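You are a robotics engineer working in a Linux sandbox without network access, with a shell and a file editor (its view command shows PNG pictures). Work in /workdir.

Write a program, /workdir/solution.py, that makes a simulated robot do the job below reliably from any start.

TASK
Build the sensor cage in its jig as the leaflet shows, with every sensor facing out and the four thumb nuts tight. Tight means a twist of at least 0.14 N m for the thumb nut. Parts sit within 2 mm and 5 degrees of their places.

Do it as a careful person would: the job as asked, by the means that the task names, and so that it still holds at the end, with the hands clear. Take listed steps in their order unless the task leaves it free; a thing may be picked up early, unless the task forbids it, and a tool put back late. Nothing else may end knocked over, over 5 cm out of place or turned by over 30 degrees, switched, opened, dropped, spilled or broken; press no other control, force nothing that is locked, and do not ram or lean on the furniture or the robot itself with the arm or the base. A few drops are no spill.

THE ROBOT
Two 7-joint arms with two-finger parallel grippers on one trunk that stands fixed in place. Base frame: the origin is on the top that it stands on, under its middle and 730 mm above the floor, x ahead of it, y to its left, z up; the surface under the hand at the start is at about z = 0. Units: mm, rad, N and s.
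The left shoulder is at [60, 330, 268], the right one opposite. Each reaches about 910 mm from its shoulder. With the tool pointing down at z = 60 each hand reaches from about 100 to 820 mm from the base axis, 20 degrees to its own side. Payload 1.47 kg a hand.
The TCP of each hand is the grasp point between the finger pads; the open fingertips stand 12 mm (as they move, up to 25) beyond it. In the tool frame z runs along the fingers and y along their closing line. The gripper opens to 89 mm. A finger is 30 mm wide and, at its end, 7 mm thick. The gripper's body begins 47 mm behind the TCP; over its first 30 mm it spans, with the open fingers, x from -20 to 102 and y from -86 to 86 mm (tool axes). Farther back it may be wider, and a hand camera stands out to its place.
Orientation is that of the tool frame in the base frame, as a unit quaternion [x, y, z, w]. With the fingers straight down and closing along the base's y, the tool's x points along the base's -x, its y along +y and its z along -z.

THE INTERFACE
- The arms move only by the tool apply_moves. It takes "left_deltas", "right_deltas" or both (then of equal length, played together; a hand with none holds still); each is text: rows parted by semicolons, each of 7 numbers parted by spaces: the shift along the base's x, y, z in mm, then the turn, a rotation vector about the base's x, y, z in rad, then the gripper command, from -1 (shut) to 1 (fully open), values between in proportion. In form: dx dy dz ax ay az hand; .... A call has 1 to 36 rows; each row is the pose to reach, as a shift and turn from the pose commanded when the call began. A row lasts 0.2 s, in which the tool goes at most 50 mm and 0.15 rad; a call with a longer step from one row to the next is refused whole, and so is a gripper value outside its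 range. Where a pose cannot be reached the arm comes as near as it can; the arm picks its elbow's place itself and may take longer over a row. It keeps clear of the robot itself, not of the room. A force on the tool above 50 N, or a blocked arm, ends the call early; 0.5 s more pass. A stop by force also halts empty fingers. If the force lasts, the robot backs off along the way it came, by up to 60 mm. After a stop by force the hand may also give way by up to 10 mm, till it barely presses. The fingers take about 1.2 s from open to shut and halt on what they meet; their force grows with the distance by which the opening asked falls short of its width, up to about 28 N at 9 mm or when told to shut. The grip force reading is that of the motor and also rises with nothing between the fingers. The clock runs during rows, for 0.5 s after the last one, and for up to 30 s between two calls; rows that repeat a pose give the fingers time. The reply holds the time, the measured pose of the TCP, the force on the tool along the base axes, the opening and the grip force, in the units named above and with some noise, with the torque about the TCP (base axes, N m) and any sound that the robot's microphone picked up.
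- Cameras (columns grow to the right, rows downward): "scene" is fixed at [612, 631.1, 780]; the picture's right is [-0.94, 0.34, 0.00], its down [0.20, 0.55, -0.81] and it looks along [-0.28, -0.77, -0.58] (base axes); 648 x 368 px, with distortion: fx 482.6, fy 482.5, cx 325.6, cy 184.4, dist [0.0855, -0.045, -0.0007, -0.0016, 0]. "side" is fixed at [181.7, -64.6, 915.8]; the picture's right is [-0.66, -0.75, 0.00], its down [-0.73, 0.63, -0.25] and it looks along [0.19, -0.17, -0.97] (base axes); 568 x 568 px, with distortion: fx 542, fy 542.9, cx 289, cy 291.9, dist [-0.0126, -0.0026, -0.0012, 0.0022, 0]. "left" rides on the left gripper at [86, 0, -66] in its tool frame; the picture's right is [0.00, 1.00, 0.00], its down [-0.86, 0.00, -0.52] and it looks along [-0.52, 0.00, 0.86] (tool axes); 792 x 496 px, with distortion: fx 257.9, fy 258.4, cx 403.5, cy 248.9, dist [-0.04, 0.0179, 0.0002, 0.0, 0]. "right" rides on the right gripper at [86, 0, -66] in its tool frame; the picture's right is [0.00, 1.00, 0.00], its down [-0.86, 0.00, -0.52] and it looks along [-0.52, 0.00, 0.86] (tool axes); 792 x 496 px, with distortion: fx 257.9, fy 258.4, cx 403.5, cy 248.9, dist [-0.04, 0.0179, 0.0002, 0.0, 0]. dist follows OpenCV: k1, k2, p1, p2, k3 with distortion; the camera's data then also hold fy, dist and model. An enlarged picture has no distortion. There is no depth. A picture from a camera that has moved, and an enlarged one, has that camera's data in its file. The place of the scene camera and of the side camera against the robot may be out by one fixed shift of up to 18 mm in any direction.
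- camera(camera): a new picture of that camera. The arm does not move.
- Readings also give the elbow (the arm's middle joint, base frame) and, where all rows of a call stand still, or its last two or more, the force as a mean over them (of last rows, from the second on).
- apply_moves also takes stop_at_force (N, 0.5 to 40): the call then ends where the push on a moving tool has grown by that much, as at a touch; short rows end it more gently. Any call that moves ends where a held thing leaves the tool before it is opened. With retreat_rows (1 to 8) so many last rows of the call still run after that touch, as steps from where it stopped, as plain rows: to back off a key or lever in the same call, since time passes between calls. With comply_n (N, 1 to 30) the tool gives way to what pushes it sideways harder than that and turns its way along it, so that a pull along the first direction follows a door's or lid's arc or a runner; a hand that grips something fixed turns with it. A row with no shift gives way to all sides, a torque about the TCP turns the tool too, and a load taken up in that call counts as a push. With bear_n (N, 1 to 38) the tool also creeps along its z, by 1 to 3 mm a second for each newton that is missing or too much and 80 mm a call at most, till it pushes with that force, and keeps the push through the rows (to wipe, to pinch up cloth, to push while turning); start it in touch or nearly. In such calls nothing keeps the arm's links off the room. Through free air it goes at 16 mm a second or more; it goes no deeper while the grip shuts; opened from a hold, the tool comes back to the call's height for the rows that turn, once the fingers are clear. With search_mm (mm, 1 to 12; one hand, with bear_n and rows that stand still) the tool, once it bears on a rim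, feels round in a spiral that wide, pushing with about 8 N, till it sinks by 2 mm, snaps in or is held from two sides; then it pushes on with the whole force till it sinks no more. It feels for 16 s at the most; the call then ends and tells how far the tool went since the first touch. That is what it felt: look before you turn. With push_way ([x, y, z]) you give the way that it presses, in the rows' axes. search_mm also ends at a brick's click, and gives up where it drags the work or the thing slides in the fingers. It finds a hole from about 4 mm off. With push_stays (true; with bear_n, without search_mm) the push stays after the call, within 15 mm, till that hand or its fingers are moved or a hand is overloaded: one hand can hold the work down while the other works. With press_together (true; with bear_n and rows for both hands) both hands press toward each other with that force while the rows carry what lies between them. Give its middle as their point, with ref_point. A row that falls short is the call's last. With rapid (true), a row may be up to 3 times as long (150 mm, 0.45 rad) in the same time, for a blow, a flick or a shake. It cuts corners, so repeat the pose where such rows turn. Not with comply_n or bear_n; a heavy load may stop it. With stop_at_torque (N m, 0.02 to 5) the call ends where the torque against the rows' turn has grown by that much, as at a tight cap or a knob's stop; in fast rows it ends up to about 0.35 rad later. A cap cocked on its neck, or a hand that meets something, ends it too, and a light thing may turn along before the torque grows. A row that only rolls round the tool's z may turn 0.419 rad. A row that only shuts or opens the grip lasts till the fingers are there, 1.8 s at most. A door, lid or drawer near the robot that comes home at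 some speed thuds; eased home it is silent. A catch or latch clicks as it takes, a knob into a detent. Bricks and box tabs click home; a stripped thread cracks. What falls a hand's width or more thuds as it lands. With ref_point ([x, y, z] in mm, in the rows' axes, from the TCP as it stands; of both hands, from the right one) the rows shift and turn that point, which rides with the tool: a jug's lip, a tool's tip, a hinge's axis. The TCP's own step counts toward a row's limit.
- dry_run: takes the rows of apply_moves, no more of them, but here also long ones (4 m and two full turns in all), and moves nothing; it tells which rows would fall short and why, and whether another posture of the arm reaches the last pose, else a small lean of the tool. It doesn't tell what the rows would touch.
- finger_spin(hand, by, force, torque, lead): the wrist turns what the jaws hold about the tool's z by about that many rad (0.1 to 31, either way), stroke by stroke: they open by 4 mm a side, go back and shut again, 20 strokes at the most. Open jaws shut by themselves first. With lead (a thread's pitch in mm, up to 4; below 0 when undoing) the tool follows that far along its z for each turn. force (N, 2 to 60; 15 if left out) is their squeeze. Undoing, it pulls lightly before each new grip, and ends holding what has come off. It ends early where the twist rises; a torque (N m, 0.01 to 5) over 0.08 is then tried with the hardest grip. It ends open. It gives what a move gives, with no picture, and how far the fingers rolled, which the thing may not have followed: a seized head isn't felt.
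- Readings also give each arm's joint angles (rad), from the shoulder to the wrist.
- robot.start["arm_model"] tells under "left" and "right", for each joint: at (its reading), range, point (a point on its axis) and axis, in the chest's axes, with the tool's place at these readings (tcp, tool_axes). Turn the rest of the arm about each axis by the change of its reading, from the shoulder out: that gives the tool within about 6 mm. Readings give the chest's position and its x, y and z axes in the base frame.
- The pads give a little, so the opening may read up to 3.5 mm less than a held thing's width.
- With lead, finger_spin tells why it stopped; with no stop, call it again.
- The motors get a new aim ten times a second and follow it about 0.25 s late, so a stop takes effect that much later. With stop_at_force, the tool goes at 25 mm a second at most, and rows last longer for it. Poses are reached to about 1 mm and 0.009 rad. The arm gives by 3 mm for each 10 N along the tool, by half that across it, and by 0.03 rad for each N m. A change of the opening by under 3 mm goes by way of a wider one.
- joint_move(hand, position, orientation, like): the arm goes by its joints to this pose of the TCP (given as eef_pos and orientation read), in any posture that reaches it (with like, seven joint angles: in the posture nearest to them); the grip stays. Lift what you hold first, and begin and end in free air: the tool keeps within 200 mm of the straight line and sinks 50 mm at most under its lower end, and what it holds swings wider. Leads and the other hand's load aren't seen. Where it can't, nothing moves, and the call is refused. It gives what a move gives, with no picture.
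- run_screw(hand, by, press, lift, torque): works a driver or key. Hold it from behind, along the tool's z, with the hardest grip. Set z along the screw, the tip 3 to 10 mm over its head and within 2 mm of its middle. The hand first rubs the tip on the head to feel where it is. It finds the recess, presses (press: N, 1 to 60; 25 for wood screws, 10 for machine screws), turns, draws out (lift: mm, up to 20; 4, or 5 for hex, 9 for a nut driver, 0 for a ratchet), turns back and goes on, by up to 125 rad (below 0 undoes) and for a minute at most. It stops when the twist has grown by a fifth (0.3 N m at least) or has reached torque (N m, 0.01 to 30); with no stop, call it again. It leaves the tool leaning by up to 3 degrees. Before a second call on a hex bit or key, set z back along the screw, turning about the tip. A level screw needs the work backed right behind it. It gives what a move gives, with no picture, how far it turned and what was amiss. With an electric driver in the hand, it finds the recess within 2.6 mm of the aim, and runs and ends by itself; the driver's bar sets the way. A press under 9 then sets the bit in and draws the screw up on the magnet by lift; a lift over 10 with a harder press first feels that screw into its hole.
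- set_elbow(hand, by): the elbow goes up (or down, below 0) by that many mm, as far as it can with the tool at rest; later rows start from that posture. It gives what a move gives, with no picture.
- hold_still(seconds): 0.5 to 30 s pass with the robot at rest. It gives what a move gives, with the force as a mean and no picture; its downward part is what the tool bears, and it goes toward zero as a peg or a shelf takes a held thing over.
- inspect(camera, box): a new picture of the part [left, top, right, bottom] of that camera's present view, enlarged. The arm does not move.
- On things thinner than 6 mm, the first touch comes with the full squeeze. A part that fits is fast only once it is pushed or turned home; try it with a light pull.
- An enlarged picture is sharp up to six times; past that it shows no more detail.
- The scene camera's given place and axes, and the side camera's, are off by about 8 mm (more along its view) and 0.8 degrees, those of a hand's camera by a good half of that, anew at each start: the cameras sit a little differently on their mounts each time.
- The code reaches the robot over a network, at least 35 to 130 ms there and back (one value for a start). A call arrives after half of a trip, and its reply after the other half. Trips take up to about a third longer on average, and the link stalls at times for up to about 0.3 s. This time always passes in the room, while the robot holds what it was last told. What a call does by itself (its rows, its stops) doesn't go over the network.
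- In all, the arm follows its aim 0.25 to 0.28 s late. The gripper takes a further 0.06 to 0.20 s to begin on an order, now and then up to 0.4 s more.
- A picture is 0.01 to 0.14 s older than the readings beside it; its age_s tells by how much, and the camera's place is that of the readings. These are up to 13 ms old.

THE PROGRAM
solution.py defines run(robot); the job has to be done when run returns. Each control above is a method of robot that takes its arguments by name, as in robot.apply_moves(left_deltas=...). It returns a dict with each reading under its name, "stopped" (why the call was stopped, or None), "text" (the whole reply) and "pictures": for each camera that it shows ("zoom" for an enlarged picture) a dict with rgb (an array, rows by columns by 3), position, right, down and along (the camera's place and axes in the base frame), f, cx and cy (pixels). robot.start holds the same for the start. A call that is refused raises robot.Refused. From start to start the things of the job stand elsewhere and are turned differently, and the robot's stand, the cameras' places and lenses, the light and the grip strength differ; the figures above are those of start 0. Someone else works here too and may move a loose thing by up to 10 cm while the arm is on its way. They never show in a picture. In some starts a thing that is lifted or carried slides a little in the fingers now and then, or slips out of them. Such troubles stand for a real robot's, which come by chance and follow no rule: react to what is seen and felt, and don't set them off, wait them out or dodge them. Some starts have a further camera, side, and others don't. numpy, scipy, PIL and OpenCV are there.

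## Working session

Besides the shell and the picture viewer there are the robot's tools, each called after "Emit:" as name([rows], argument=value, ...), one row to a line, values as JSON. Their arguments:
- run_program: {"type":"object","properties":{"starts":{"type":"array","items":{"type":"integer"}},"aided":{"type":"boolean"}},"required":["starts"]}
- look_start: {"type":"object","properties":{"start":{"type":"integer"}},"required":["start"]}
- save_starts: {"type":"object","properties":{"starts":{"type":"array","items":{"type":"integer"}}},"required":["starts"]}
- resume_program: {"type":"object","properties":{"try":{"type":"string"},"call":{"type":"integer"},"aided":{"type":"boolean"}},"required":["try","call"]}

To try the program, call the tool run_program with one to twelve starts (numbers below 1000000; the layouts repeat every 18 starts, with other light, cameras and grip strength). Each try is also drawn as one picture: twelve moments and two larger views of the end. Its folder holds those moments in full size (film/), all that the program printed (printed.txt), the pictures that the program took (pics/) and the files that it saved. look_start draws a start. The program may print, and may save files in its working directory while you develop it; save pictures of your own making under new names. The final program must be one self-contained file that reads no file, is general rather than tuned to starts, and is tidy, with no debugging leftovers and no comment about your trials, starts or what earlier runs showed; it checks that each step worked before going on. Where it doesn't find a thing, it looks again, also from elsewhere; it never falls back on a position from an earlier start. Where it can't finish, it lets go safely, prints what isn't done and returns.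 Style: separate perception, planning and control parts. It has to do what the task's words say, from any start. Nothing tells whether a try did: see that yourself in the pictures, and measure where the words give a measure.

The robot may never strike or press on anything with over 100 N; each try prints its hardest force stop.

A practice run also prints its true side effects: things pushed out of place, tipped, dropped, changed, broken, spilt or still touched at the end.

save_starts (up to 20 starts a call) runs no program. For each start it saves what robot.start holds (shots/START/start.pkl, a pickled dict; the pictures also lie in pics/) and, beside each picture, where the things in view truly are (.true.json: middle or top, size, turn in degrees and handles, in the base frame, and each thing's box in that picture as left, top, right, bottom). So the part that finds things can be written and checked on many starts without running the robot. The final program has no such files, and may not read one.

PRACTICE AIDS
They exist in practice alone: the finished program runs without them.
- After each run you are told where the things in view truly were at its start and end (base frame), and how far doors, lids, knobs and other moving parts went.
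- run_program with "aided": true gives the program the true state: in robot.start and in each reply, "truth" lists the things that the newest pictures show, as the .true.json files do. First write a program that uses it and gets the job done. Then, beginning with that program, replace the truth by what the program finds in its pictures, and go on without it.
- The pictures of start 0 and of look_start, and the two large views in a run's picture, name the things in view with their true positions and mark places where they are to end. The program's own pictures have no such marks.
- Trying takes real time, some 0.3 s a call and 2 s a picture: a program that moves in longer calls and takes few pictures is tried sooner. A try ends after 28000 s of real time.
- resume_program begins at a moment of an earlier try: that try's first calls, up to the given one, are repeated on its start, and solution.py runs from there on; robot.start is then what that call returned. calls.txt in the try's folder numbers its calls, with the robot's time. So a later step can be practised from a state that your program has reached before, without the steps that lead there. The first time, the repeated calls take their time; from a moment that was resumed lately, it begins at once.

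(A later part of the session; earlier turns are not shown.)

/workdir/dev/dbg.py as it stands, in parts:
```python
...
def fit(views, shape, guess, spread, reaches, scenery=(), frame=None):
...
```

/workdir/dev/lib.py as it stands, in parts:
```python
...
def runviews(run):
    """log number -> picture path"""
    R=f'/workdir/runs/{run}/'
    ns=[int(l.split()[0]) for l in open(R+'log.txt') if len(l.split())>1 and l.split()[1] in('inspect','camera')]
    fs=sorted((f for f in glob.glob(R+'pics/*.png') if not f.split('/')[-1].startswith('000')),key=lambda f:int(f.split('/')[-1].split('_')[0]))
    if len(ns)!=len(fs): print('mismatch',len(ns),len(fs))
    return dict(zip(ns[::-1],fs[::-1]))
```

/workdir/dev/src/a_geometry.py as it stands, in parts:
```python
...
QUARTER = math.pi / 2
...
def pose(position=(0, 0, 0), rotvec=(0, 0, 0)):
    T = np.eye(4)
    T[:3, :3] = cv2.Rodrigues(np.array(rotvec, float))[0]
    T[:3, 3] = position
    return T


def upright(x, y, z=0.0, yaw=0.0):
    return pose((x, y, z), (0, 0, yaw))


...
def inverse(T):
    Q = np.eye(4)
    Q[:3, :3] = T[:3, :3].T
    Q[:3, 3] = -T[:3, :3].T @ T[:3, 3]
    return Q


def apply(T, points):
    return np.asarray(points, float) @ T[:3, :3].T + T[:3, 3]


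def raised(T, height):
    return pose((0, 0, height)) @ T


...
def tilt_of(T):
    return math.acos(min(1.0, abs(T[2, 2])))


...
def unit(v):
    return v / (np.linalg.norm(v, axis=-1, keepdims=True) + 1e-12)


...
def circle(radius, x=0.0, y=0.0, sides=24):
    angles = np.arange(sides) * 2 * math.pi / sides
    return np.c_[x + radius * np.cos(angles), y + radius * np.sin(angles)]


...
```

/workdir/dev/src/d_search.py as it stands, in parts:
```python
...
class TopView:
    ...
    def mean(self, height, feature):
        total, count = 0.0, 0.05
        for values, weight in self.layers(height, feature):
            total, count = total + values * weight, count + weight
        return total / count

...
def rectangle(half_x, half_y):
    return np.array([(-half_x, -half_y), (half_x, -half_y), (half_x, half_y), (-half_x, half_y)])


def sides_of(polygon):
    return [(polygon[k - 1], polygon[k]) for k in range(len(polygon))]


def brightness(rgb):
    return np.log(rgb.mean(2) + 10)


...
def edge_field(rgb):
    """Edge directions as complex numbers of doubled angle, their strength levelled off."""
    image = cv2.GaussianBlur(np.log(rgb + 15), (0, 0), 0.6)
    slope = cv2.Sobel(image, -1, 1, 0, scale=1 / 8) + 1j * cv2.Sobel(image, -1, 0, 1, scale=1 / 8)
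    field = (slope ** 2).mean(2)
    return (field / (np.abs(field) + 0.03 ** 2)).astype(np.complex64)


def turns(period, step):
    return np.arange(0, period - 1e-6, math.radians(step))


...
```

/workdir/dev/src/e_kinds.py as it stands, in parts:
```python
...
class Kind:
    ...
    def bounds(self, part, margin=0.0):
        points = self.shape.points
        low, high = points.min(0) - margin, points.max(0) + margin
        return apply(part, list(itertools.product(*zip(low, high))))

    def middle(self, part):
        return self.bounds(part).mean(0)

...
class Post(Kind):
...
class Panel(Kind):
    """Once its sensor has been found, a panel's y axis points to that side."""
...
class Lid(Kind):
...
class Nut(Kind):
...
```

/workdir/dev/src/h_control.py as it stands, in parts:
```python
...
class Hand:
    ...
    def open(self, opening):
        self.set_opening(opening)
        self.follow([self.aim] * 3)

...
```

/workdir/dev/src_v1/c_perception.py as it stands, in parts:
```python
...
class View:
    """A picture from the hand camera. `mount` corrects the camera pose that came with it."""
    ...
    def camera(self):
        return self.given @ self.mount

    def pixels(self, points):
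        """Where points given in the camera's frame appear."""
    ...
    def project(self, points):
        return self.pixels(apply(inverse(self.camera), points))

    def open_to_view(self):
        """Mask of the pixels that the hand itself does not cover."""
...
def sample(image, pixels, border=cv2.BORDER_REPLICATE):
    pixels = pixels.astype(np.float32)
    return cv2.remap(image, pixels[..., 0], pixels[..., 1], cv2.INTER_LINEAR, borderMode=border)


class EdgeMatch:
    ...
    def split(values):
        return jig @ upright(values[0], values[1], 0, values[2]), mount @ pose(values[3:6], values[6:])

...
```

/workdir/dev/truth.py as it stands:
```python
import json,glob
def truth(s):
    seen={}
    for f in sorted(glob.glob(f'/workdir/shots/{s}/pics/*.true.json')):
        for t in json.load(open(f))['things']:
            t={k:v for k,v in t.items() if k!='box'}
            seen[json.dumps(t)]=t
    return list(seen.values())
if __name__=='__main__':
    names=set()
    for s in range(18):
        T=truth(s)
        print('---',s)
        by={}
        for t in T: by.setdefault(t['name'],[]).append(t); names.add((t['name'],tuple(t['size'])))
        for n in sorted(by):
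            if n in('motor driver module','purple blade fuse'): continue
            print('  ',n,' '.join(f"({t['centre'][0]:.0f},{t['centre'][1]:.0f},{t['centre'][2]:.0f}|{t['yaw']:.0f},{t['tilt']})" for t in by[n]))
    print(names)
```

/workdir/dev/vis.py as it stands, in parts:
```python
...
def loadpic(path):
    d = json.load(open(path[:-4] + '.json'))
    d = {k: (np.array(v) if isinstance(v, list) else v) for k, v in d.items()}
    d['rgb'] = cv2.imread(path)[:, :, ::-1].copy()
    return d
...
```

```bash
cd /workdir/dev; grep -h TROUBLE ../runs/017*/log.txt; cat > drops.py <<'E'
from lib import *
def load(run):
    D=pickle.load(open(f'/workdir/runs/{run}/drops.pkl','rb')); V=runviews(run)
    for d in D:
        d['run']=run; d['views']=[View(loadpic(V[n]),4,d['mount']) for n in d['views']]
    return D
def all_drops():
    import os
    if os.path.exists('/tmp/drops.pkl'):
        D=pickle.load(open('/tmp/drops.pkl','rb'))
    else:
        D=[]
        for r in sorted(glob.glob('/workdir/runs/*/drops.pkl')):
            run=r.split('/')[-2]; V=runviews(run)
            for d in pickle.load(open(r,'rb')):
                d['run']=run; d['files']=[V[n] for n in d['views']]; D.append(d)
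        pickle.dump(D,open('/tmp/drops.pkl','wb'))
    return D
def views_of(d): return [View(loadpic(f),4,d['mount']) for f in d['files']]
if __name__=='__main__':
    D=all_drops(); print(len(D)); print(D[0]['truth'][:3])
    last={}
    for i,d in enumerate(D):
        T=[t for t in d['truth'] if t['name']==d['kind']]
        T.sort(key=lambda t:np.linalg.norm(np.array(t['centre'][:2])-d['at'][:2]))
        print(i,d['run'][-3:],d['kind'],d['at'].round(),[(t['centre'],t['size']) for t in T[:1]])
E
python drops.py
```

```text
   TROUBLE pick>rise it slipped out of the fingers
   TROUBLE find>examine>travel the arm was stopped (right hand): the arm was blocked; the commanded pose is now the measured one
   TROUBLE pick the fingers met something
   TROUBLE pick the fingers did not shut on it
   TROUBLE pick the thumb nut is no longer there
   TROUBLE pick it slipped out of the fingers
48
[{'name': 'corner post', 'centre': [307.0, 34.0, 46.0], 'size': [15.0, 15.0, 76.0], 'yaw': -85.0, 'tilt': 0, 'foot_top_z': [8.0, 84.0]}, {'name': 'sensor panel', 'centre': [413.0, -292.0, 41.0], 'size': [79.0, 7.0, 70.0], 'yaw': -110.0, 'tilt': 2, 'foot_top_z': [6.0, 76.0]}, {'name': 'corner post', 'centre': [311.0, -14.0, 46.0], 'size': [15.0, 15.0, 76.0], 'yaw': -85.0, 'tilt': 0, 'foot_top_z': [8.0, 84.0]}]
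0 112 thumb nut [ 305. -252.  165.] [([198.0, -261.0, 6.0], [20.0, 19.0, 12.0])]
1 112 thumb nut [ 183. -244.  169.] [([199.0, -261.0, 6.0], [20.0, 19.0, 12.0])]
2 112 thumb nut [ 238. -146.  245.] [([231.0, -138.0, 6.0], [20.0, 19.0, 12.0])]
3 112 slip ring panel [ 244. -352.  168.] [([246.0, -351.0, 17.0], [106.0, 106.0, 34.0])]
4 112 sensor panel [ 476. -292.  199.] [([461.0, -297.0, 39.0], [79.0, 7.0, 70.0])]
5 112 sensor panel [ 457. -288.  196.] [([462.0, -298.0, 51.0], [79.0, 7.0, 70.0])]
6 112 corner post [342. -85. 188.] [([311.0, -14.0, 46.0], [15.0, 15.0, 76.0])]
7 112 corner post [308.  33. 188.] [([308.0, 33.0, 46.0], [15.0, 15.0, 76.0])]
8 113 thumb nut [ 385. -183.  167.] [([520.0, -165.0, 6.0], [20.0, 19.0, 12.0])]
9 113 thumb nut [ 520. -164.  166.] [([509.0, -138.0, 6.0], [20.0, 19.0, 12.0])]
10 113 thumb nut [459. -18.  38.] [([459.0, -19.0, 6.0], [20.0, 19.0, 12.0])]
11 113 slip ring panel [ 210. -204.  170.] [([205.0, -203.0, 17.0], [106.0, 106.0, 34.0])]
12 113 sensor panel [ 398. -272.  196.] [([388.0, -272.0, 40.0], [79.0, 7.0, 70.0])]
13 113 sensor panel [ 383. -318.   84.] [([378.0, -317.0, 41.0], [79.0, 7.0, 70.0])]
14 113 corner post [406.  29. 188.] [([406.0, 30.0, 46.0], [15.0, 15.0, 76.0])]
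15 113 corner post [354.  37. 190.] [([355.0, 39.0, 46.0], [15.0, 15.0, 76.0])]
16 114 thumb nut [ 502. -218.  166.] [([501.0, -220.0, 6.0], [20.0, 19.0, 12.0])]
17 114 thumb nut [ 496. -165.  164.] [([496.0, -165.0, 6.0], [20.0, 19.0, 12.0])]
18 114 thumb nut [ 437. -120.  166.] [([496.0, -165.0, 6.0], [20.0, 19.0, 12.0])]
19 114 slip ring panel [ 264. -276.  169.] [([263.0, -280.0, 23.0], [106.0, 106.0, 34.0])]
20 114 sensor panel [ 429. -316.  195.] [([427.0, -315.0, 41.0], [79.0, 7.0, 70.0])]
21 114 sensor panel [ 351. -233.  196.] [([318.0, -312.0, 41.0], [79.0, 7.0, 70.0])]
22 114 corner post [426.  -0. 189.] [([426.0, -1.0, 46.0], [15.0, 15.0, 76.0])]
23 114 corner post [438.  46. 189.] [([438.0, 46.0, 46.0], [15.0, 15.0, 76.0])]
24 115 thumb nut [383. -71. 165.] [([384.0, 0.0, 14.0], [20.0, 19.0, 12.0])]
25 115 thumb nut [ 228. -232.   98.] [([232.0, -236.0, 6.0], [20.0, 19.0, 12.0])]
26 115 thumb nut [ 250. -139.  168.] [([180.0, -79.0, 6.0], [20.0, 19.0, 12.0])]
27 115 slip ring panel [ 267. -357.  168.] [([269.0, -355.0, 17.0], [106.0, 106.0, 34.0])]
28 115 sensor panel [ 500. -306.  195.] [([498.0, -306.0, 41.0], [79.0, 7.0, 70.0])]
29 115 sensor panel [ 464. -304.  196.] [([462.0, -304.0, 41.0], [79.0, 7.0, 70.0])]
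30 115 corner post [319.  47. 189.] [([321.0, 46.0, 46.0], [15.0, 15.0, 76.0])]
31 115 corner post [357. -10. 188.] [([357.0, -10.0, 46.0], [15.0, 15.0, 76.0])]
32 116 thumb nut [ 474. -303.  165.] [([474.0, -303.0, 6.0], [20.0, 19.0, 12.0])]
33 116 thumb nut [ 421. -301.  165.] [([422.0, -301.0, 6.0], [20.0, 19.0, 12.0])]
34 116 thumb nut [ 225. -352.   79.] [([213.0, -285.0, 6.0], [20.0, 19.0, 12.0])]
35 116 slip ring panel [ 166. -465.  170.] [([154.0, -467.0, 17.0], [106.0, 106.0, 34.0])]
36 116 sensor panel [ 436. -549.  194.] [([433.0, -548.0, 41.0], [79.0, 7.0, 70.0])]
37 116 sensor panel [ 400. -553.  196.] [([399.0, -553.0, 41.0], [79.0, 7.0, 70.0])]
38 116 corner post [ 404. -269.  189.] [([428.0, -241.0, 12.0], [15.0, 15.0, 76.0])]
39 116 corner post [ 392. -243.  188.] [([393.0, -242.0, 38.0], [15.0, 15.0, 76.0])]
40 117 thumb nut [ 260. -317.  168.] [([223.0, -398.0, 6.0], [20.0, 19.0, 12.0])]
41 117 thumb nut [360.  84. 165.] [([360.0, 84.0, 6.0], [20.0, 19.0, 12.0])]
42 117 thumb nut [324. -81. 164.] [([325.0, -81.0, 14.0], [20.0, 19.0, 12.0])]
43 117 slip ring panel [ 225. -199.  169.] [([223.0, -206.0, 23.0], [106.0, 106.0, 34.0])]
44 117 sensor panel [ 528. -314.  106.] [([526.0, -313.0, 41.0], [79.0, 7.0, 70.0])]
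45 117 sensor panel [ 489. -308.  196.] [([491.0, -309.0, 41.0], [79.0, 7.0, 70.0])]
46 117 corner post [512. -26. 189.] [([513.0, -26.0, 46.0], [15.0, 15.0, 76.0])]
47 117 corner post [511.  21. 188.] [([512.0, 22.0, 46.0], [15.0, 15.0, 76.0])]
```

```bash
cd /workdir/dev; cat > t.py <<'E'
from drops import *
D=all_drops(); tiles=[]
for i,d in enumerate(D):
    s=int(d['run'][-3:])%18
    prev=D[i-1]['truth'] if i%8 else truth(s)
    prev=[t for t in truth(s)]+[t for j in range(i-i%8,i) for t in D[j]['truth']]
    seen=set(); ch=[]
    for t in d['truth']:
        if t['name'] not in ('thumb nut','sensor panel','corner post','slip ring panel'): continue
        if not any(p['name']==t['name'] and np.linalg.norm(np.subtract(p['centre'],t['centre']))<4 and abs(p.get('tilt',0)-t['tilt'])<5 for p in prev): ch.append(t)
    d['changed']=ch
    for t in ch:
        print(i,t['name'],t['centre'],t['yaw'],t['tilt'],t['foot_top_z'],'dist',round(np.linalg.norm(np.array(t['centre'][:2])-d['at'][:2])))
        if t['tilt']>4:
            V=views_of(d); c=np.array(t['centre'])
            v=min(V,key=lambda v:np.linalg.norm(v.project(c)-(403,150))); p=v.project(c)
            r=24 if 'nut' in t['name'] else 70
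            im=cv2.resize(cv2.getRectSubPix(v.rgb[:,:,::-1].copy(),(2*r,2*r),tuple(p)),(260,260),interpolation=cv2.INTER_CUBIC)
            cv2.putText(im,f"{i} t{t['tilt']}",(3,16),0,0.55,(0,0,255),2); tiles.append(im)
while len(tiles)%5: tiles.append(tiles[0]*0)
cv2.imwrite('v.png',np.vstack([np.hstack(tiles[i:i+5]) for i in range(0,len(tiles),5)]))
E
python t.py
```

```text
0 thumb nut [198.0, -261.0, 6.0] -83.0 0 [0.0, 12.0] dist 107
1 thumb nut [206.0, -287.0, 7.0] 160.0 172 [0.0, 15.0] dist 49
3 thumb nut [208.0, -281.0, 6.0] 168.0 180 [0.0, 12.0] dist 80
4 sensor panel [461.0, -297.0, 39.0] -110.0 18 [5.0, 73.0] dist 16
5 sensor panel [462.0, -298.0, 51.0] -111.0 25 [18.0, 85.0] dist 11
5 sensor panel [465.0, -299.0, 37.0] -110.0 26 [4.0, 70.0] dist 14
6 corner post [341.0, 4.0, 16.0] -142.0 90 [8.0, 23.0] dist 89
8 thumb nut [436.0, -38.0, 10.0] -65.0 90 [-3.0, 22.0] dist 154
9 thumb nut [509.0, -138.0, 6.0] -128.0 180 [0.0, 12.0] dist 29
10 thumb nut [432.0, -41.0, 10.0] -86.0 90 [-3.0, 22.0] dist 35
11 slip ring panel [205.0, -203.0, 17.0] -12.0 0 [0.0, 35.0] dist 5
12 sensor panel [388.0, -272.0, 40.0] -88.0 13 [5.0, 75.0] dist 10
13 sensor panel [303.0, -322.0, 41.0] -87.0 3 [6.0, 76.0] dist 80
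13 sensor panel [339.0, -320.0, 41.0] -87.0 3 [6.0, 76.0] dist 44
13 sensor panel [383.0, -272.0, 41.0] -91.0 2 [6.0, 76.0] dist 46
18 thumb nut [329.0, -164.0, 16.0] -126.0 180 [10.0, 22.0] dist 116
19 slip ring panel [263.0, -280.0, 23.0] -95.0 4 [0.0, 45.0] dist 4
21 sensor panel [293.0, -418.0, 3.0] 89.0 90 [0.0, 7.0] dist 194
24 thumb nut [384.0, 0.0, 14.0] -124.0 180 [8.0, 20.0] dist 71
26 thumb nut [180.0, -79.0, 6.0] 40.0 180 [0.0, 12.0] dist 92
31 corner post [357.0, -10.0, 46.0] -71.0 0 [8.0, 84.0] dist 0
33 thumb nut [422.0, -301.0, 6.0] -171.0 0 [0.0, 12.0] dist 1
34 thumb nut [213.0, -285.0, 6.0] -109.0 0 [0.0, 12.0] dist 68
35 slip ring panel [154.0, -467.0, 17.0] -173.0 0 [0.0, 35.0] dist 12
38 corner post [428.0, -241.0, 12.0] -96.0 83 [0.0, 25.0] dist 37
39 corner post [393.0, -242.0, 38.0] -95.0 0 [0.0, 76.0] dist 1
40 thumb nut [223.0, -398.0, 6.0] 44.0 180 [0.0, 12.0] dist 89
42 thumb nut [325.0, -81.0, 14.0] 47.0 2 [8.0, 21.0] dist 1
43 slip ring panel [223.0, -206.0, 23.0] -3.0 7 [0.0, 47.0] dist 7
```

View /workdir/dev/v.png

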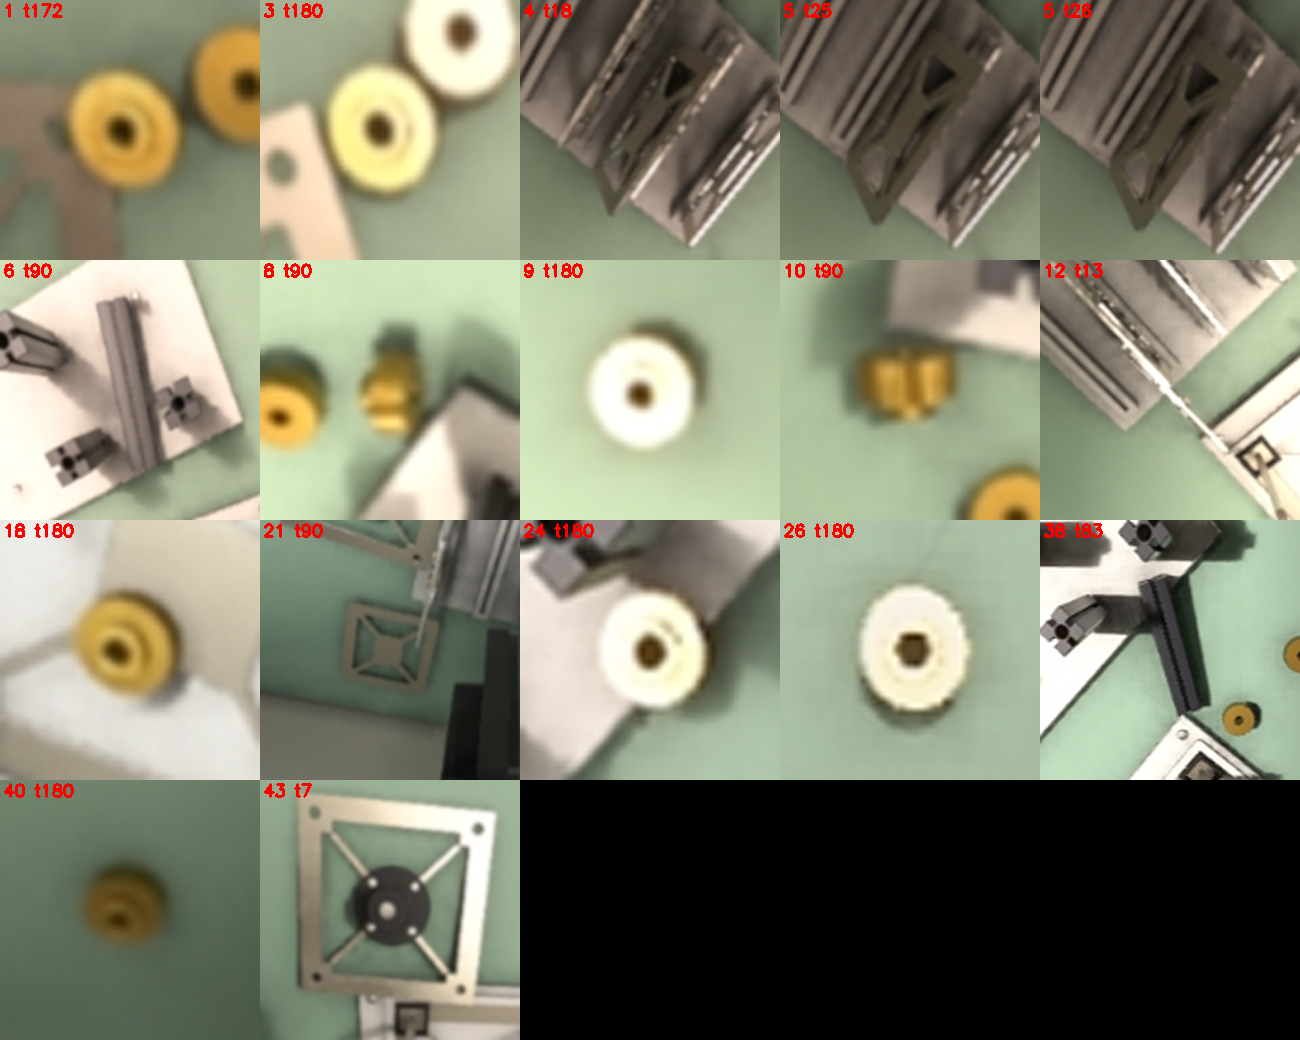

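```bash
cd /workdir/dev; cat > hunt.py <<'E'
from drops import *
class EdgeVolume:
    CELL, LAYER = 4.0, 8.0
    def __init__(self, views, centre, radius):
        self.low = np.r_[centre[:2] - radius, 0.0]
        ticks = np.arange(0, 2 * radius, self.CELL)
        z, y, x = np.meshgrid(np.arange(0, 120, self.LAYER), ticks, ticks, indexing='ij')
        points = np.stack([x, y, z], -1).reshape(-1, len(ticks), 3) + self.low
        total, count = 0.0, 1.0
        for view in views:
            field = edge_field(view.rgb.astype(np.float32))
            field = cv2.GaussianBlur(np.dstack([field.real, field.imag, np.ones(field.shape, np.float32)]) * view.open_to_view()[..., None], (0, 0), BLUR)
            local = apply(inverse(view.camera), points)
            found = sample(field, view.pixels(local), cv2.BORDER_CONSTANT) * (local[..., 2:] > 20)
            slope = np.sqrt(found[..., 0] + 1j * found[..., 1])
            rays = unit(local)
            along = unit(np.dstack([-slope.imag, slope.real, np.zeros(slope.shape)]))
            across = unit(np.cross(rays, along))
            along, across = (np.abs(slope)[..., None] * way @ view.camera[:3, :3].T for way in (np.cross(across, rays), across))
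            total = total + along[..., None] * along[..., None, :] - across[..., None] * across[..., None, :]
            count = count + found[..., 2]
        self.tensors = (total / count[..., None, None]).reshape(*x.shape, 9).astype(np.float32)

    def search(self, lines, turns, count):
        found = []
        margin = 14
        size = self.tensors.shape[1] - 2 * margin
        best, best_turn = np.full((4, size, size), -1.0), np.zeros((4, size, size), int)
        for number, T in enumerate(turns):
            score, weight = 0.0, 0.0
            for start, end in apply(T, lines):
                way = unit(end - start); n = max(1, round(np.linalg.norm(end - start) / 14))
                form = np.outer(way, way).ravel().astype(np.float32)
                for share in (np.arange(n) + 0.5) / n:
                    i, j, k = np.round((start + share * (end - start)) / (self.CELL, self.CELL, self.LAYER)).astype(int) + (margin, margin, 0)
                    score = score + self.tensors[k:k + 4, j:j + size, i:i + size] @ form
                    weight += 1 - 0.7 * way[2] ** 2
            score /= weight
            best_turn[score > best] = number; best = np.maximum(best, score)
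        k, j, i = np.indices(best.shape)
        for _ in range(count):
            at = np.unravel_index(best.argmax(), best.shape)
            found.append((best[at], pose(self.low + (np.array(at[::-1]) + (margin, margin, 0)) * (self.CELL, self.CELL, self.LAYER)) @ turns[best_turn[at]]))
            best[np.hypot(i - at[2], j - at[1]) * self.CELL < APART] = -1
        return found
BLUR=1.5; APART=12
def grounded(kind,R):
    T=R@pose(-kind.middle(np.eye(4))); return raised(T,-apply(T,kind.shape.points)[:,2].min())
def lines_of(kind):
    if isinstance(kind,Post): return np.array([[(x,y,0),(x,y,76)] for x,y in rectangle(6,6)])
    if isinstance(kind,Panel):
        o,i=rectangle(35.3,31.2),rectangle(13,10.5)
        L=np.array(sides_of(o)+sides_of(i)+list(zip(o*.9,i)))
        return np.dstack([L[...,0],0*L[...,0],L[...,1]+35])
    o=rectangle(47,47); L=np.array(sides_of(o)+list(zip(o*.8,o*.35))+sides_of(circle(22,sides=8)))
    return np.dstack([L,np.ones(L.shape[:2])])
def turns_of(kind):
    if isinstance(kind,Post): return [grounded(kind,upright(0,0,0,y)@pose(rotvec=(t,0,0))) for t in np.radians([0,20,35,50,65,78,90]) for y in turns(2*math.pi,min(360,9/(math.sin(t)+1e-9)))]
    if isinstance(kind,Panel): return [grounded(kind,upright(0,0,0,y)@pose(rotvec=(t,0,0))@pose(rotvec=(0,r,0))) for r in (0,QUARTER) for t in turns(math.pi,10) for y in turns(math.pi,9)]
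    return [grounded(kind,upright(0,0,0,y)@pose(rotvec=(t,0,0))) for t in np.radians([0,15,30]) for y in turns(2*math.pi if t else QUARTER,6)]
KINDS={k.name:k for k in (Post(),Panel(),Lid(),Nut())}
if __name__=='__main__':
  D=all_drops()
  for i in map(int,sys.argv[1:]):
    d=D[i]; kind=KINDS[d['kind']]; V=views_of(d); t0=time.time()
    centre=np.mean([v.tool[:3,3] for v in V],0)
    vol=EdgeVolume(V,centre,280); t1=time.time()
    C=vol.search(lines_of(kind),turns_of(kind),14); t2=time.time()
    T=[t for t in d['truth'] if t['name']==d['kind']]
    print('==',i,d['kind'],centre[:2].round(),[(t['centre'],t['tilt']) for t in T],f'{t1-t0:.0f} {t2-t1:.0f}s')
    for s,G in C:
        P,sup=fit(V,kind.shape,G,(4,4,4,.12,.12,.12),(5,3,2,1.2),frame=pose(kind.middle(G)))
        e0,e=(min(np.linalg.norm(kind.middle(Q)-t['centre']) for t in T) for Q in (G,P))
        print(f'  {s:.2f} sup {sup:.2f}',kind.middle(P).round(),f'tilt {math.degrees(tilt_of(P)):.0f} err {e0:.0f} {e:.1f}','*'*int(e<4))
    print(f'  fits {time.time()-t2:.0f}s',flush=True)
E
python hunt.py 4 12 21 > /tmp/h1 & python hunt.py 6 38 39 43 > /tmp/h2; wait; cat /tmp/h1 /tmp/h2
```

```text
== 4 sensor panel [ 423. -238.] [([413.0, -292.0, 41.0], 2), ([447.0, -304.0, 41.0], 4), ([481.0, -317.0, 41.0], 2), ([461.0, -297.0, 39.0], 18)] 2 15s
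  0.42 sup 0.47 [ 420. -296.   38.] tilt 8 err 7 8.4 
  0.40 sup 0.37 [ 516. -329.   29.] tilt 20 err 36 39.0 
  0.37 sup 0.33 [ 498. -329.   49.] tilt 31 err 23 22.5 
  0.37 sup 0.30 [ 511. -339.   30.] tilt 19 err 38 39.0 
  0.37 sup 0.41 [ 424. -282.   47.] tilt 10 err 17 15.9 
  0.36 sup 0.47 [ 480. -326.   42.] tilt 1 err 10 9.4 
  0.36 sup 0.42 [ 484. -312.   44.] tilt 6 err 4 6.6 
  0.36 sup 0.33 [ 408. -299.   48.] tilt 13 err 13 11.6 
  0.36 sup 0.36 [ 516. -316.   32.] tilt 12 err 35 36.5 
  0.36 sup 0.32 [ 502. -319.   46.] tilt 32 err 23 22.1 
  0.36 sup 0.57 [ 463. -299.   39.] tilt 18 err 3 2.6 *
  0.35 sup 0.43 [ 451. -307.   36.] tilt 3 err 8 7.3 
  0.35 sup 0.45 [ 410. -284.   36.] tilt 10 err 10 9.3 
  0.35 sup 0.40 [ 347. -225.   34.] tilt 9 err 93 94.6 
  fits 8s
== 12 sensor panel [ 393. -262.] [([311.0, -319.0, 41.0], 0), ([346.0, -318.0, 41.0], 2), ([381.0, -318.0, 41.0], 4), ([388.0, -272.0, 40.0], 13)] 2 16s
  0.43 sup 0.44 [ 350. -318.   43.] tilt 10 err 3 4.4 
  0.42 sup 0.46 [ 318. -319.   42.] tilt 8 err 6 6.6 
  0.41 sup 0.41 [ 417. -318.   31.] tilt 9 err 37 37.3 
  0.40 sup 0.29 [ 333. -319.   36.] tilt 21 err 15 13.6 
  0.39 sup 0.39 [ 417. -307.   31.] tilt 9 err 38 38.7 
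  0.38 sup 0.30 [ 429. -314.   35.] tilt 7 err 49 48.6 
  0.37 sup 0.32 [ 335. -330.   36.] tilt 19 err 20 17.0 
  0.37 sup 0.38 [ 349. -327.   42.] tilt 9 err 13 9.9 
  0.37 sup 0.40 [ 584. -261.   32.] tilt 31 err 197 196.5 
  0.37 sup 0.38 [ 584. -277.   32.] tilt 31 err 197 196.0 
  0.36 sup 0.43 [ 597. -262.   27.] tilt 40 err 210 209.6 
  0.36 sup 0.39 [ 584. -251.   33.] tilt 31 err 198 197.0 
  0.36 sup 0.38 [ 312. -331.   39.] tilt 88 err 12 12.1 
  0.36 sup 0.34 [ 430. -324.   39.] tilt 2 err 49 49.5 
  fits 8s
== 21 sensor panel [ 351. -232.] [([318.0, -312.0, 41.0], 2), ([293.0, -418.0, 3.0], 90), ([390.0, -315.0, 41.0], 2), ([426.0, -315.0, 41.0], 2)] 2 16s
  0.41 sup 0.33 [382. -30.  26.] tilt 38 err 283 285.7 
  0.40 sup 0.51 [366. -28.  28.] tilt 35 err 288 288.8 
  0.40 sup 0.33 [ 363. -305.   39.] tilt 90 err 29 28.9 
  0.40 sup 0.41 [357. -25.  28.] tilt 35 err 290 289.8 
  0.39 sup 0.39 [ 363. -317.   33.] tilt 10 err 28 27.8 
  0.39 sup 0.38 [344. -22.  28.] tilt 35 err 293 292.0 
  0.39 sup 0.37 [394. -33.  26.] tilt 38 err 279 282.5 
  0.39 sup 0.33 [ 351. -305.   40.] tilt 90 err 34 34.1 
  0.38 sup 0.55 [ 427. -311.   37.] tilt 89 err 3 5.3 
  0.38 sup 0.33 [329. -18.  28.] tilt 35 err 296 294.5 
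  0.38 sup 0.48 [ 542. -266.   28.] tilt 30 err 124 126.5 
  0.37 sup 0.39 [ 537. -251.   36.] tilt 30 err 126 128.3 
  0.37 sup 0.32 [ 351. -317.   32.] tilt 10 err 34 34.9 
  0.37 sup 0.39 [ 319. -314.   37.] tilt 90 err 2 4.8 
  fits 8s
== 6 corner post [342. -85.] [([307.0, 33.0, 46.0], 0), ([311.0, -14.0, 46.0], 0), ([341.0, 4.0, 16.0], 90), ([363.0, -10.0, 46.0], 0)] 2 3s
  0.50 sup 0.20 [313.  26.  38.] tilt 17 err 12 12.6 
  0.49 sup 0.26 [ 401. -261.   37.] tilt 37 err 254 253.6 
  0.48 sup 0.26 [345.   3.  11.] tilt 75 err 5 6.6 
  0.47 sup 0.27 [ 446. -297.   35.] tilt 39 err 299 298.5 
  0.47 sup 0.21 [ 426. -299.   43.] tilt 30 err 298 295.8 
  0.47 sup 0.24 [ 413. -300.   37.] tilt 30 err 296 294.8 
  0.47 sup 0.25 [ 442. -310.   43.] tilt 35 err 309 309.9 
  0.47 sup 0.34 [ 408. -277.   25.] tilt 50 err 267 271.2 
  0.46 sup 0.26 [ 417. -277.   59.] tilt 37 err 273 272.9 
  0.46 sup 0.23 [ 395. -274.   35.] tilt 39 err 265 266.4 
  0.45 sup 0.30 [ 413. -288.   51.] tilt 31 err 284 282.8 
  0.44 sup 0.27 [ 482. -297.   34.] tilt 35 err 311 311.4 
  0.44 sup 0.27 [ 453. -308.   42.] tilt 31 err 313 311.1 
  0.44 sup 0.21 [ 425. -288.   35.] tilt 31 err 286 284.9 
  fits 16s
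== 38 corner post [ 405. -269.] [([419.0, -146.0, 46.0], 0), ([414.0, -194.0, 46.0], 0), ([428.0, -241.0, 12.0], 83), ([465.0, -200.0, 46.0], 0)] 3 2s
  0.69 sup 0.21 [ 594. -430.   53.] tilt 25 err 254 254.8 
  0.66 sup 0.37 [ 608. -434.   68.] tilt 26 err 274 269.8 
  0.61 sup 0.17 [ 619. -451.   56.] tilt 22 err 284 287.4 
  0.60 sup 0.22 [ 550. -456.   36.] tilt 38 err 245 248.4 
  0.59 sup 0.32 [ 553. -462.   41.] tilt 36 err 260 255.6 
  0.59 sup 0.20 [ 549. -441.   35.] tilt 39 err 235 235.1 
  0.56 sup 0.24 [ 591. -276.   56.] tilt 20 err 150 147.9 
  0.56 sup 0.28 [ 434. -248.    8.] tilt 87 err 11 9.8 
  0.56 sup 0.22 [ 549. -429.   35.] tilt 38 err 225 224.9 
  0.55 sup 0.32 [ 563. -456.   33.] tilt 39 err 252 254.7 
  0.55 sup 0.35 [ 625. -459.   35.] tilt 21 err 297 294.8 
  0.55 sup 0.26 [ 596. -369.   56.] tilt 15 err 212 214.1 
  0.55 sup 0.17 [ 625. -435.   55.] tilt 22 err 281 280.3 
  0.54 sup 0.25 [ 554. -477.   27.] tilt 53 err 268 267.8 
  fits 16s
== 39 corner post [ 392. -243.] [([393.0, -242.0, 38.0], 0), ([414.0, -194.0, 46.0], 0), ([428.0, -241.0, 12.0], 83), ([466.0, -199.0, 46.0], 0)] 2 3s
  0.71 sup 0.21 [ 596. -431.   51.] tilt 25 err 257 256.4 
  0.71 sup 0.45 [ 606. -432.   70.] tilt 29 err 275 267.6 
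  0.63 sup 0.16 [ 584. -427.   49.] tilt 25 err 245 245.4 
  0.61 sup 0.22 [ 558. -448.   33.] tilt 38 err 244 245.2 
  0.60 sup 0.18 [ 608. -451.   38.] tilt 24 err 278 277.6 
  0.60 sup 0.26 [ 592. -359.   54.] tilt 19 err 204 203.8 
  0.59 sup 0.26 [ 557. -460.   34.] tilt 37 err 254 255.2 
  0.58 sup 0.25 [ 549. -436.   35.] tilt 40 err 229 231.0 
  0.58 sup 0.22 [ 611. -379.   57.] tilt 21 err 235 231.9 
  0.57 sup 0.25 [ 597. -371.   54.] tilt 19 err 216 216.4 
  0.56 sup 0.26 [ 549. -422.   34.] tilt 34 err 219 218.8 
  0.55 sup 0.21 [ 545. -447.   35.] tilt 37 err 238 237.7 
  0.54 sup 0.20 [ 594. -139.   46.] tilt 28 err 135 141.3 
  0.54 sup 0.26 [ 606. -361.   39.] tilt 23 err 217 214.3 
  fits 16sTraceback (most recent call last):
  File "/workdir/dev/hunt.py", line 68, in <module>
    C=vol.search(lines_of(kind),turns_of(kind),14); t2=time.time()
  File "/workdir/dev/hunt.py", line 36, in search
    score = score + self.tensors[k:k + 4, j:j + size, i:i + size] @ form
            ~~~~~~^~~~~~~~~~~~~~~~~~~~~~~~~~~~~~~~~~~~~~~~~~~~~~~~~~~~~~
ValueError: operands could not be broadcast together with shapes (4,112,0) (4,112,112) 
```

```bash
cd /workdir/dev; cat > hunt.py <<'E'
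from drops import *
KINDS={k.name:k for k in (Post(),Panel(),Lid(),Nut())}
def spread_along(lines, spacing):
    out=[]
    for a,b in lines:
        n=max(1,round(np.linalg.norm(b-a)/spacing))
        out+=[(a+(b-a)*(k+.5)/n,unit(b-a)) for k in range(n)]
    return np.array(out,np.float32).transpose(1,0,2)
def lines_of(kind):
    if isinstance(kind,Post): return np.array([[(x,y,-36),(x,y,36)] for x,y in rectangle(7.5,7.5)]+[[(*a,z),(*b,z)] for a,b in sides_of(rectangle(7.5,7.5)) for z in(-38,38)])
    if isinstance(kind,Panel):
        L=sides_of(rectangle(39.3,35))
        for u,v in itertools.product((-1,1),repeat=2):
            L+=[np.array(s)*(u,v) for s in ([(0,27.5),(27,27.5)],[(31.3,0),(31.3,24.6)],[(14.7,8.5),(31.3,24.6)],[(11.5,12),(27,27.5)],[(0,12),(11.5,12)],[(14.7,0),(14.7,8.5)])]
        L=np.array(L); return np.dstack([L[...,0],0*L[...,0],L[...,1]])
    o=rectangle(41,41); L=np.array(sides_of(rectangle(53,53))+sides_of(o)+list(zip(o*.9,o*.4))+sides_of(circle(22,sides=12)))
    return np.dstack([L,np.full(L.shape[:2],-15)])
class Clues:
    def __init__(s, views, tint):
        s.views=views; s.fields=[]
        for v in views:
            rgb=v.rgb.astype(np.float32); f=edge_field(rgb); m=v.open_to_view().astype(np.float32)
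            s.fields.append(np.dstack([f.real*m,f.imag*m,m,tint(rgb)]))
    def blur(s, mm):
        s.now=[]
        for v,f in zip(s.views,s.fields):
            px=v.focal[0]/330
            g=cv2.GaussianBlur(f,(0,0),mm*px)
            g[...,:2]/=np.linalg.norm(g[...,:2],axis=2,keepdims=True)*.7+.3
            g[...,3]=np.clip(cv2.GaussianBlur(f[...,3],(0,0),3*px)-cv2.GaussianBlur(f[...,3],(0,0),14*px),-.5,.5)*2*g[...,2]
            s.now.append(g)
    def score(s, kind, R, t, spacing):
        P,D=spread_along(lines_of(kind),spacing)
        groups=np.unique(np.round(np.abs(D@np.array([1,2.3,5.1])),0),return_inverse=True)[1]
        G=np.eye(groups.max()+1,dtype=np.float32)[groups]
        if isinstance(kind,Post):
            G=np.stack([np.abs(D[:,2])>.5,np.abs(D[:,2])<.5],1).astype(np.float32)
        out=[]
        for a in range(0,len(R),4000):
            r,tt=R[a:a+4000].astype(np.float32),t[a:a+4000].astype(np.float32); tot=0;cnt=0; tint=0; tc=.5
            for v,f in zip(s.views,s.now):
                C=inverse(v.camera).astype(np.float32); M=(C[:3,:3]@r).transpose(1,0,2); o=(tt@C[:3,:3].T+C[:3,3]).T[...,None]
                def look(P):
                    x,y,z=M@P.T+o; x/=z; y/=z; g=1+(x*x+y*y).clip(0,3)*np.float32(0 if v.distortion is None else v.distortion[0]) +(x*x+y*y).clip(0,3)**2*np.float32(0 if v.distortion is None else v.distortion[1])
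                    return x,y,cv2.remap(f,x*g*np.float32(v.focal[0])+np.float32(v.centre[0]),y*g*np.float32(v.focal[1])+np.float32(v.centre[1]),cv2.INTER_LINEAR)
                x,y,F=look(P); dx,dy,dz=M@D.T; dx-=x*dz; dy-=y*dz
                n=dx*dx+dy*dy; w=n/(n+.1)
                c=((dy*dy-dx*dx)*F[...,0]-2*dx*dy*F[...,1])/(n+.1)
                tot=tot+np.maximum(c,NEG)@G; cnt=cnt+(w*F[...,2])@G
                if isinstance(kind,Post):
                    F=look(np.array([(0,0,z) for z in (-54,-30,-15,0,15,30,54)],np.float32))[2]
                    tint=tint+F[...,3]; tc=tc+F[...,2]
            e=tot/(cnt+G.sum(0)*.6)
            sc=(e.min(1)+tot.sum(1)/(cnt.sum(1)+len(P)*.6))/2
            if isinstance(kind,Post):
                k=tint/tc; sc=sc+(k[:,1:6].mean(1)+k[:,1:6].min(1))/4-np.clip(k[:,[0,6]],0,None).mean(1)*.3
            out.append(sc)
        return np.concatenate(out)
NEG=-.3
def turns_of(kind):
    if isinstance(kind,Post): return [upright(0,0,0,y)@pose(rotvec=(t,0,0)) for t in np.radians([0,20,35,50,65,78,90]) for y in turns(2*math.pi,min(360,12/(math.sin(t)+1e-9)))]
    if isinstance(kind,Panel): return [upright(0,0,0,y)@pose(rotvec=(t,0,0))@pose(rotvec=(0,r,0)) for r in (0,QUARTER) for t in turns(math.pi,15) for y in turns(math.pi,12)]
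    return [upright(0,0,0,y)@pose(rotvec=(t,0,0)) for t in np.radians([0,20]) for y in turns(2*math.pi if t else QUARTER,8)]
def hunt(kind,V,centre,radius,count=10):
    rng=np.random.default_rng(0); cl=Clues(V,lambda rgb:-brightness(rgb))
    half=kind.bounds(np.eye(4))-kind.middle(np.eye(4))
    Rs=np.array(turns_of(kind))[:,:3,:3]; ticks=np.arange(-radius,radius+1,8.)
    xy=np.array([(x,y) for x in ticks for y in ticks if math.hypot(x,y)<=radius])+centre[:2]
    R=np.tile(Rs,(len(xy),1,1)); t=np.c_[np.repeat(xy,len(Rs),0)+rng.uniform(-4,4,(len(R),2)),-(R[:,2]@half.T).min(1)+rng.uniform(0,14,len(R))]
    def thin(sc,cell,keep,most):
        order=np.argsort(-sc); key=(np.floor(t[order,:2]/cell)@(1,4096)).astype(int)
        by=np.argsort(key,kind='stable'); k=key[by]; rank=np.arange(len(k))-np.searchsorted(k,k)
        return order[np.sort(by[rank<keep])][:most]
    t0=time.time(); cl.blur(3.5); sc=cl.score(kind,R,t,22); t1=time.time()
    for blur,cell,keep,most,step,spacing,rounds in ((3,16,10,3000,3.5,14,12),(1.6,8,2,800,2,8,25),(.8,6,1,120,1,5,50)):
        k=thin(sc,cell,keep,most); R,t=R[k],t[k]; cl.blur(blur); sc=cl.score(kind,R,t,spacing)
        for _ in range(rounds):
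            size=step*rng.uniform(.2,1.2,(len(R),1))
            R2=Rotation.from_rotvec(rng.normal(size=t.shape)*size*(1,1,.6)/30).as_matrix()@R; t2=t+rng.normal(size=t.shape)*size*(.7,.7,1.3)
            t2[:,2]=np.maximum(t2[:,2],-(R2[:,2]@half.T).min(1)-3)
            s2=cl.score(kind,R2,t2,spacing); b=s2>sc; R[b],t[b],sc[b]=R2[b],t2[b],s2[b]
    out=[]
    for k in np.argsort(-sc):
        if all(np.linalg.norm(t[k]-kind.middle(o[1]))>9 for o in out):
            T=pose(t[k]); T[:3,:3]=R[k]; out.append((sc[k],T@pose(-kind.middle(np.eye(4)))))
    print(f'   coarse {t1-t0:.0f}s fine {time.time()-t1:.0f}s')
    return out[:count]
if __name__=='__main__':
  D=all_drops()
  for i in map(int,sys.argv[1:]):
    d=D[i]; kind=KINDS[d['kind']]; V=views_of(d); t0=time.time()
    centre=np.mean([v.tool[:3,3] for v in V],0)
    T=[t for t in d['truth'] if t['name']==d['kind']]
    print('==',i,d['kind'],centre[:2].round(),[(t['centre'],t['tilt']) for t in T])
    for s,G in hunt(kind,V,centre,210,7):
        P,sup=fit(V,kind.shape,G,(2,2,3,.06,.06,.06),(2,1.2),frame=pose(kind.middle(G)))
        e0,e=(min(np.linalg.norm(kind.middle(Q)-t['centre']) for t in T) for Q in (G,P))
        print(f'  {s:.2f} sup {sup:.2f}',kind.middle(G).round(),f'tilt {math.degrees(tilt_of(G)):.0f} {math.degrees(tilt_of(P)):.0f} err {e0:.1f} {e:.1f}','*'*int(e<4),flush=True)
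E
export OMP_NUM_THREADS=1 OPENBLAS_NUM_THREADS=1; python hunt.py 4 12 21 > /tmp/h1 & python hunt.py 6 38 39 43 > /tmp/h2; wait; cat /tmp/h1 /tmp/h2
```

```text
== 4 sensor panel [ 423. -238.] [([413.0, -292.0, 41.0], 2), ([447.0, -304.0, 41.0], 4), ([481.0, -317.0, 41.0], 2), ([461.0, -297.0, 39.0], 18)]
   coarse 16s fine 6s
  0.54 sup 0.29 [ 393. -461.   43.] tilt 77 77 err 166.0 165.6 
  0.54 sup 0.24 [ 371. -453.   50.] tilt 46 45 err 167.0 166.8 
  0.53 sup 0.34 [ 592. -281.   34.] tilt 32 33 err 117.2 117.6 
  0.52 sup 0.26 [ 380. -448.   57.] tilt 51 52 err 159.2 158.7 
  0.51 sup 0.39 [ 395. -450.   53.] tilt 47 46 err 156.0 155.4 
  0.51 sup 0.35 [ 589. -268.   34.] tilt 35 36 err 118.7 119.7 
  0.51 sup 0.29 [ 582. -289.   39.] tilt 32 32 err 105.0 105.1 
== 12 sensor panel [ 393. -262.] [([311.0, -319.0, 41.0], 0), ([346.0, -318.0, 41.0], 2), ([381.0, -318.0, 41.0], 4), ([388.0, -272.0, 40.0], 13)]
   coarse 16s fine 6s
  0.59 sup 0.33 [ 584. -242.   36.] tilt 69 70 err 198.7 199.4 
  0.57 sup 0.31 [ 578. -198.   33.] tilt 40 39 err 203.8 203.5 
  0.57 sup 0.35 [ 584. -255.   38.] tilt 70 71 err 196.2 197.4 
  0.57 sup 0.27 [ 577. -222.   35.] tilt 40 39 err 195.5 195.2 
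  0.57 sup 0.30 [ 587. -273.   35.] tilt 45 44 err 199.5 200.5 
  0.56 sup 0.28 [ 579. -187.   32.] tilt 38 38 err 209.4 209.8 
  0.56 sup 0.30 [ 322. -468.   35.] tilt 43 43 err 149.5 149.5 
== 21 sensor panel [ 351. -232.] [([318.0, -312.0, 41.0], 2), ([293.0, -418.0, 3.0], 90), ([390.0, -315.0, 41.0], 2), ([426.0, -315.0, 41.0], 2)]
   coarse 17s fine 6s
  0.65 sup 0.21 [383. -39.  33.] tilt 42 43 err 276.6 276.8 
  0.62 sup 0.34 [374. -34.  31.] tilt 42 45 err 281.2 281.5 
  0.61 sup 0.28 [395. -40.  33.] tilt 41 42 err 275.2 275.0 
  0.60 sup 0.27 [359. -34.  32.] tilt 43 44 err 281.3 281.3 
  0.60 sup 0.83 [ 293. -418.    4.] tilt 89 88 err 1.0 2.4 *
  0.60 sup 0.34 [343. -29.  33.] tilt 40 41 err 284.2 284.5 
  0.60 sup 0.34 [ 541. -168.   31.] tilt 39 40 err 186.7 186.9 
== 6 corner post [342. -85.] [([307.0, 33.0, 46.0], 0), ([311.0, -14.0, 46.0], 0), ([341.0, 4.0, 16.0], 90), ([363.0, -10.0, 46.0], 0)]
   coarse 6s fine 6s
  0.74 sup 0.35 [314. -18.  45.] tilt 7 7 err 5.2 5.3 
  0.72 sup 0.25 [310.  30.  42.] tilt 11 10 err 6.0 6.9 
  0.65 sup 0.16 [347.   3.  14.] tilt 78 77 err 6.3 5.9 
  0.64 sup 0.32 [360. -10.  49.] tilt 4 5 err 4.4 2.7 *
  0.59 sup 0.25 [345.  -3.   5.] tilt 90 85 err 13.7 13.6 
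  0.58 sup 0.22 [309.  23.  56.] tilt 5 4 err 13.9 11.2 
  0.46 sup 0.31 [341.  -6.  28.] tilt 69 67 err 15.9 14.5 
== 38 corner post [ 405. -269.] [([419.0, -146.0, 46.0], 0), ([414.0, -194.0, 46.0], 0), ([428.0, -241.0, 12.0], 83), ([465.0, -200.0, 46.0], 0)]
   coarse 5s fine 6s
  0.79 sup 0.37 [ 436. -249.    7.] tilt 90 89 err 12.0 11.8 
  0.71 sup 0.29 [ 432. -251.   15.] tilt 75 75 err 11.8 12.1 
  0.70 sup 0.77 [ 466. -199.   41.] tilt 2 0 err 5.5 1.1 *
  0.68 sup 0.36 [ 419. -152.   48.] tilt 9 9 err 6.5 5.1 
  0.67 sup 0.28 [ 595. -278.   51.] tilt 11 12 err 152.2 152.3 
  0.67 sup 0.81 [ 429. -242.   15.] tilt 89 83 err 3.2 1.0 *
  0.66 sup 0.34 [ 414. -201.   44.] tilt 12 11 err 7.2 6.2 
== 39 corner post [ 392. -243.] [([393.0, -242.0, 38.0], 0), ([414.0, -194.0, 46.0], 0), ([428.0, -241.0, 12.0], 83), ([466.0, -199.0, 46.0], 0)]
   coarse 6s fine 6s
  0.77 sup 0.74 [ 464. -199.   47.] tilt 2 0 err 1.9 1.3 *
  0.67 sup 0.13 [415. -37.   6.] tilt 88 90 err 162.0 163.9 
  0.67 sup 0.55 [ 411. -194.   45.] tilt 5 2 err 3.1 1.9 *
  0.66 sup 0.31 [ 436. -249.    9.] tilt 87 87 err 11.5 11.2 
  0.64 sup 0.75 [ 429. -241.   14.] tilt 82 86 err 2.9 1.6 *
  0.63 sup 0.25 [ 594. -279.   55.] tilt 13 11 err 151.5 150.3 
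  0.56 sup 0.29 [ 599. -283.   47.] tilt 10 10 err 157.7 157.0 
== 43 slip ring panel [ 255. -174.] [([223.0, -206.0, 23.0], 7)]
   coarse 4s fine 8s
  0.66 sup 0.78 [ 222. -206.   23.] tilt 7 6 err 1.2 0.7 *
  0.49 sup 0.40 [ 224. -199.   32.] tilt 16 12 err 11.0 9.1 
  0.44 sup 0.34 [ 216. -205.   34.] tilt 21 21 err 12.7 13.3 
  0.43 sup 0.41 [ 333. -151.   28.] tilt 6 4 err 123.1 123.2 
  0.42 sup 0.25 [ 230. -209.   34.] tilt 16 15 err 12.9 13.1 
  0.41 sup 0.17 [408. -76.  69.] tilt 55 55 err 231.0 231.6 
  0.40 sup 0.17 [417. -71.  62.] tilt 55 56 err 239.5 239.7 
```

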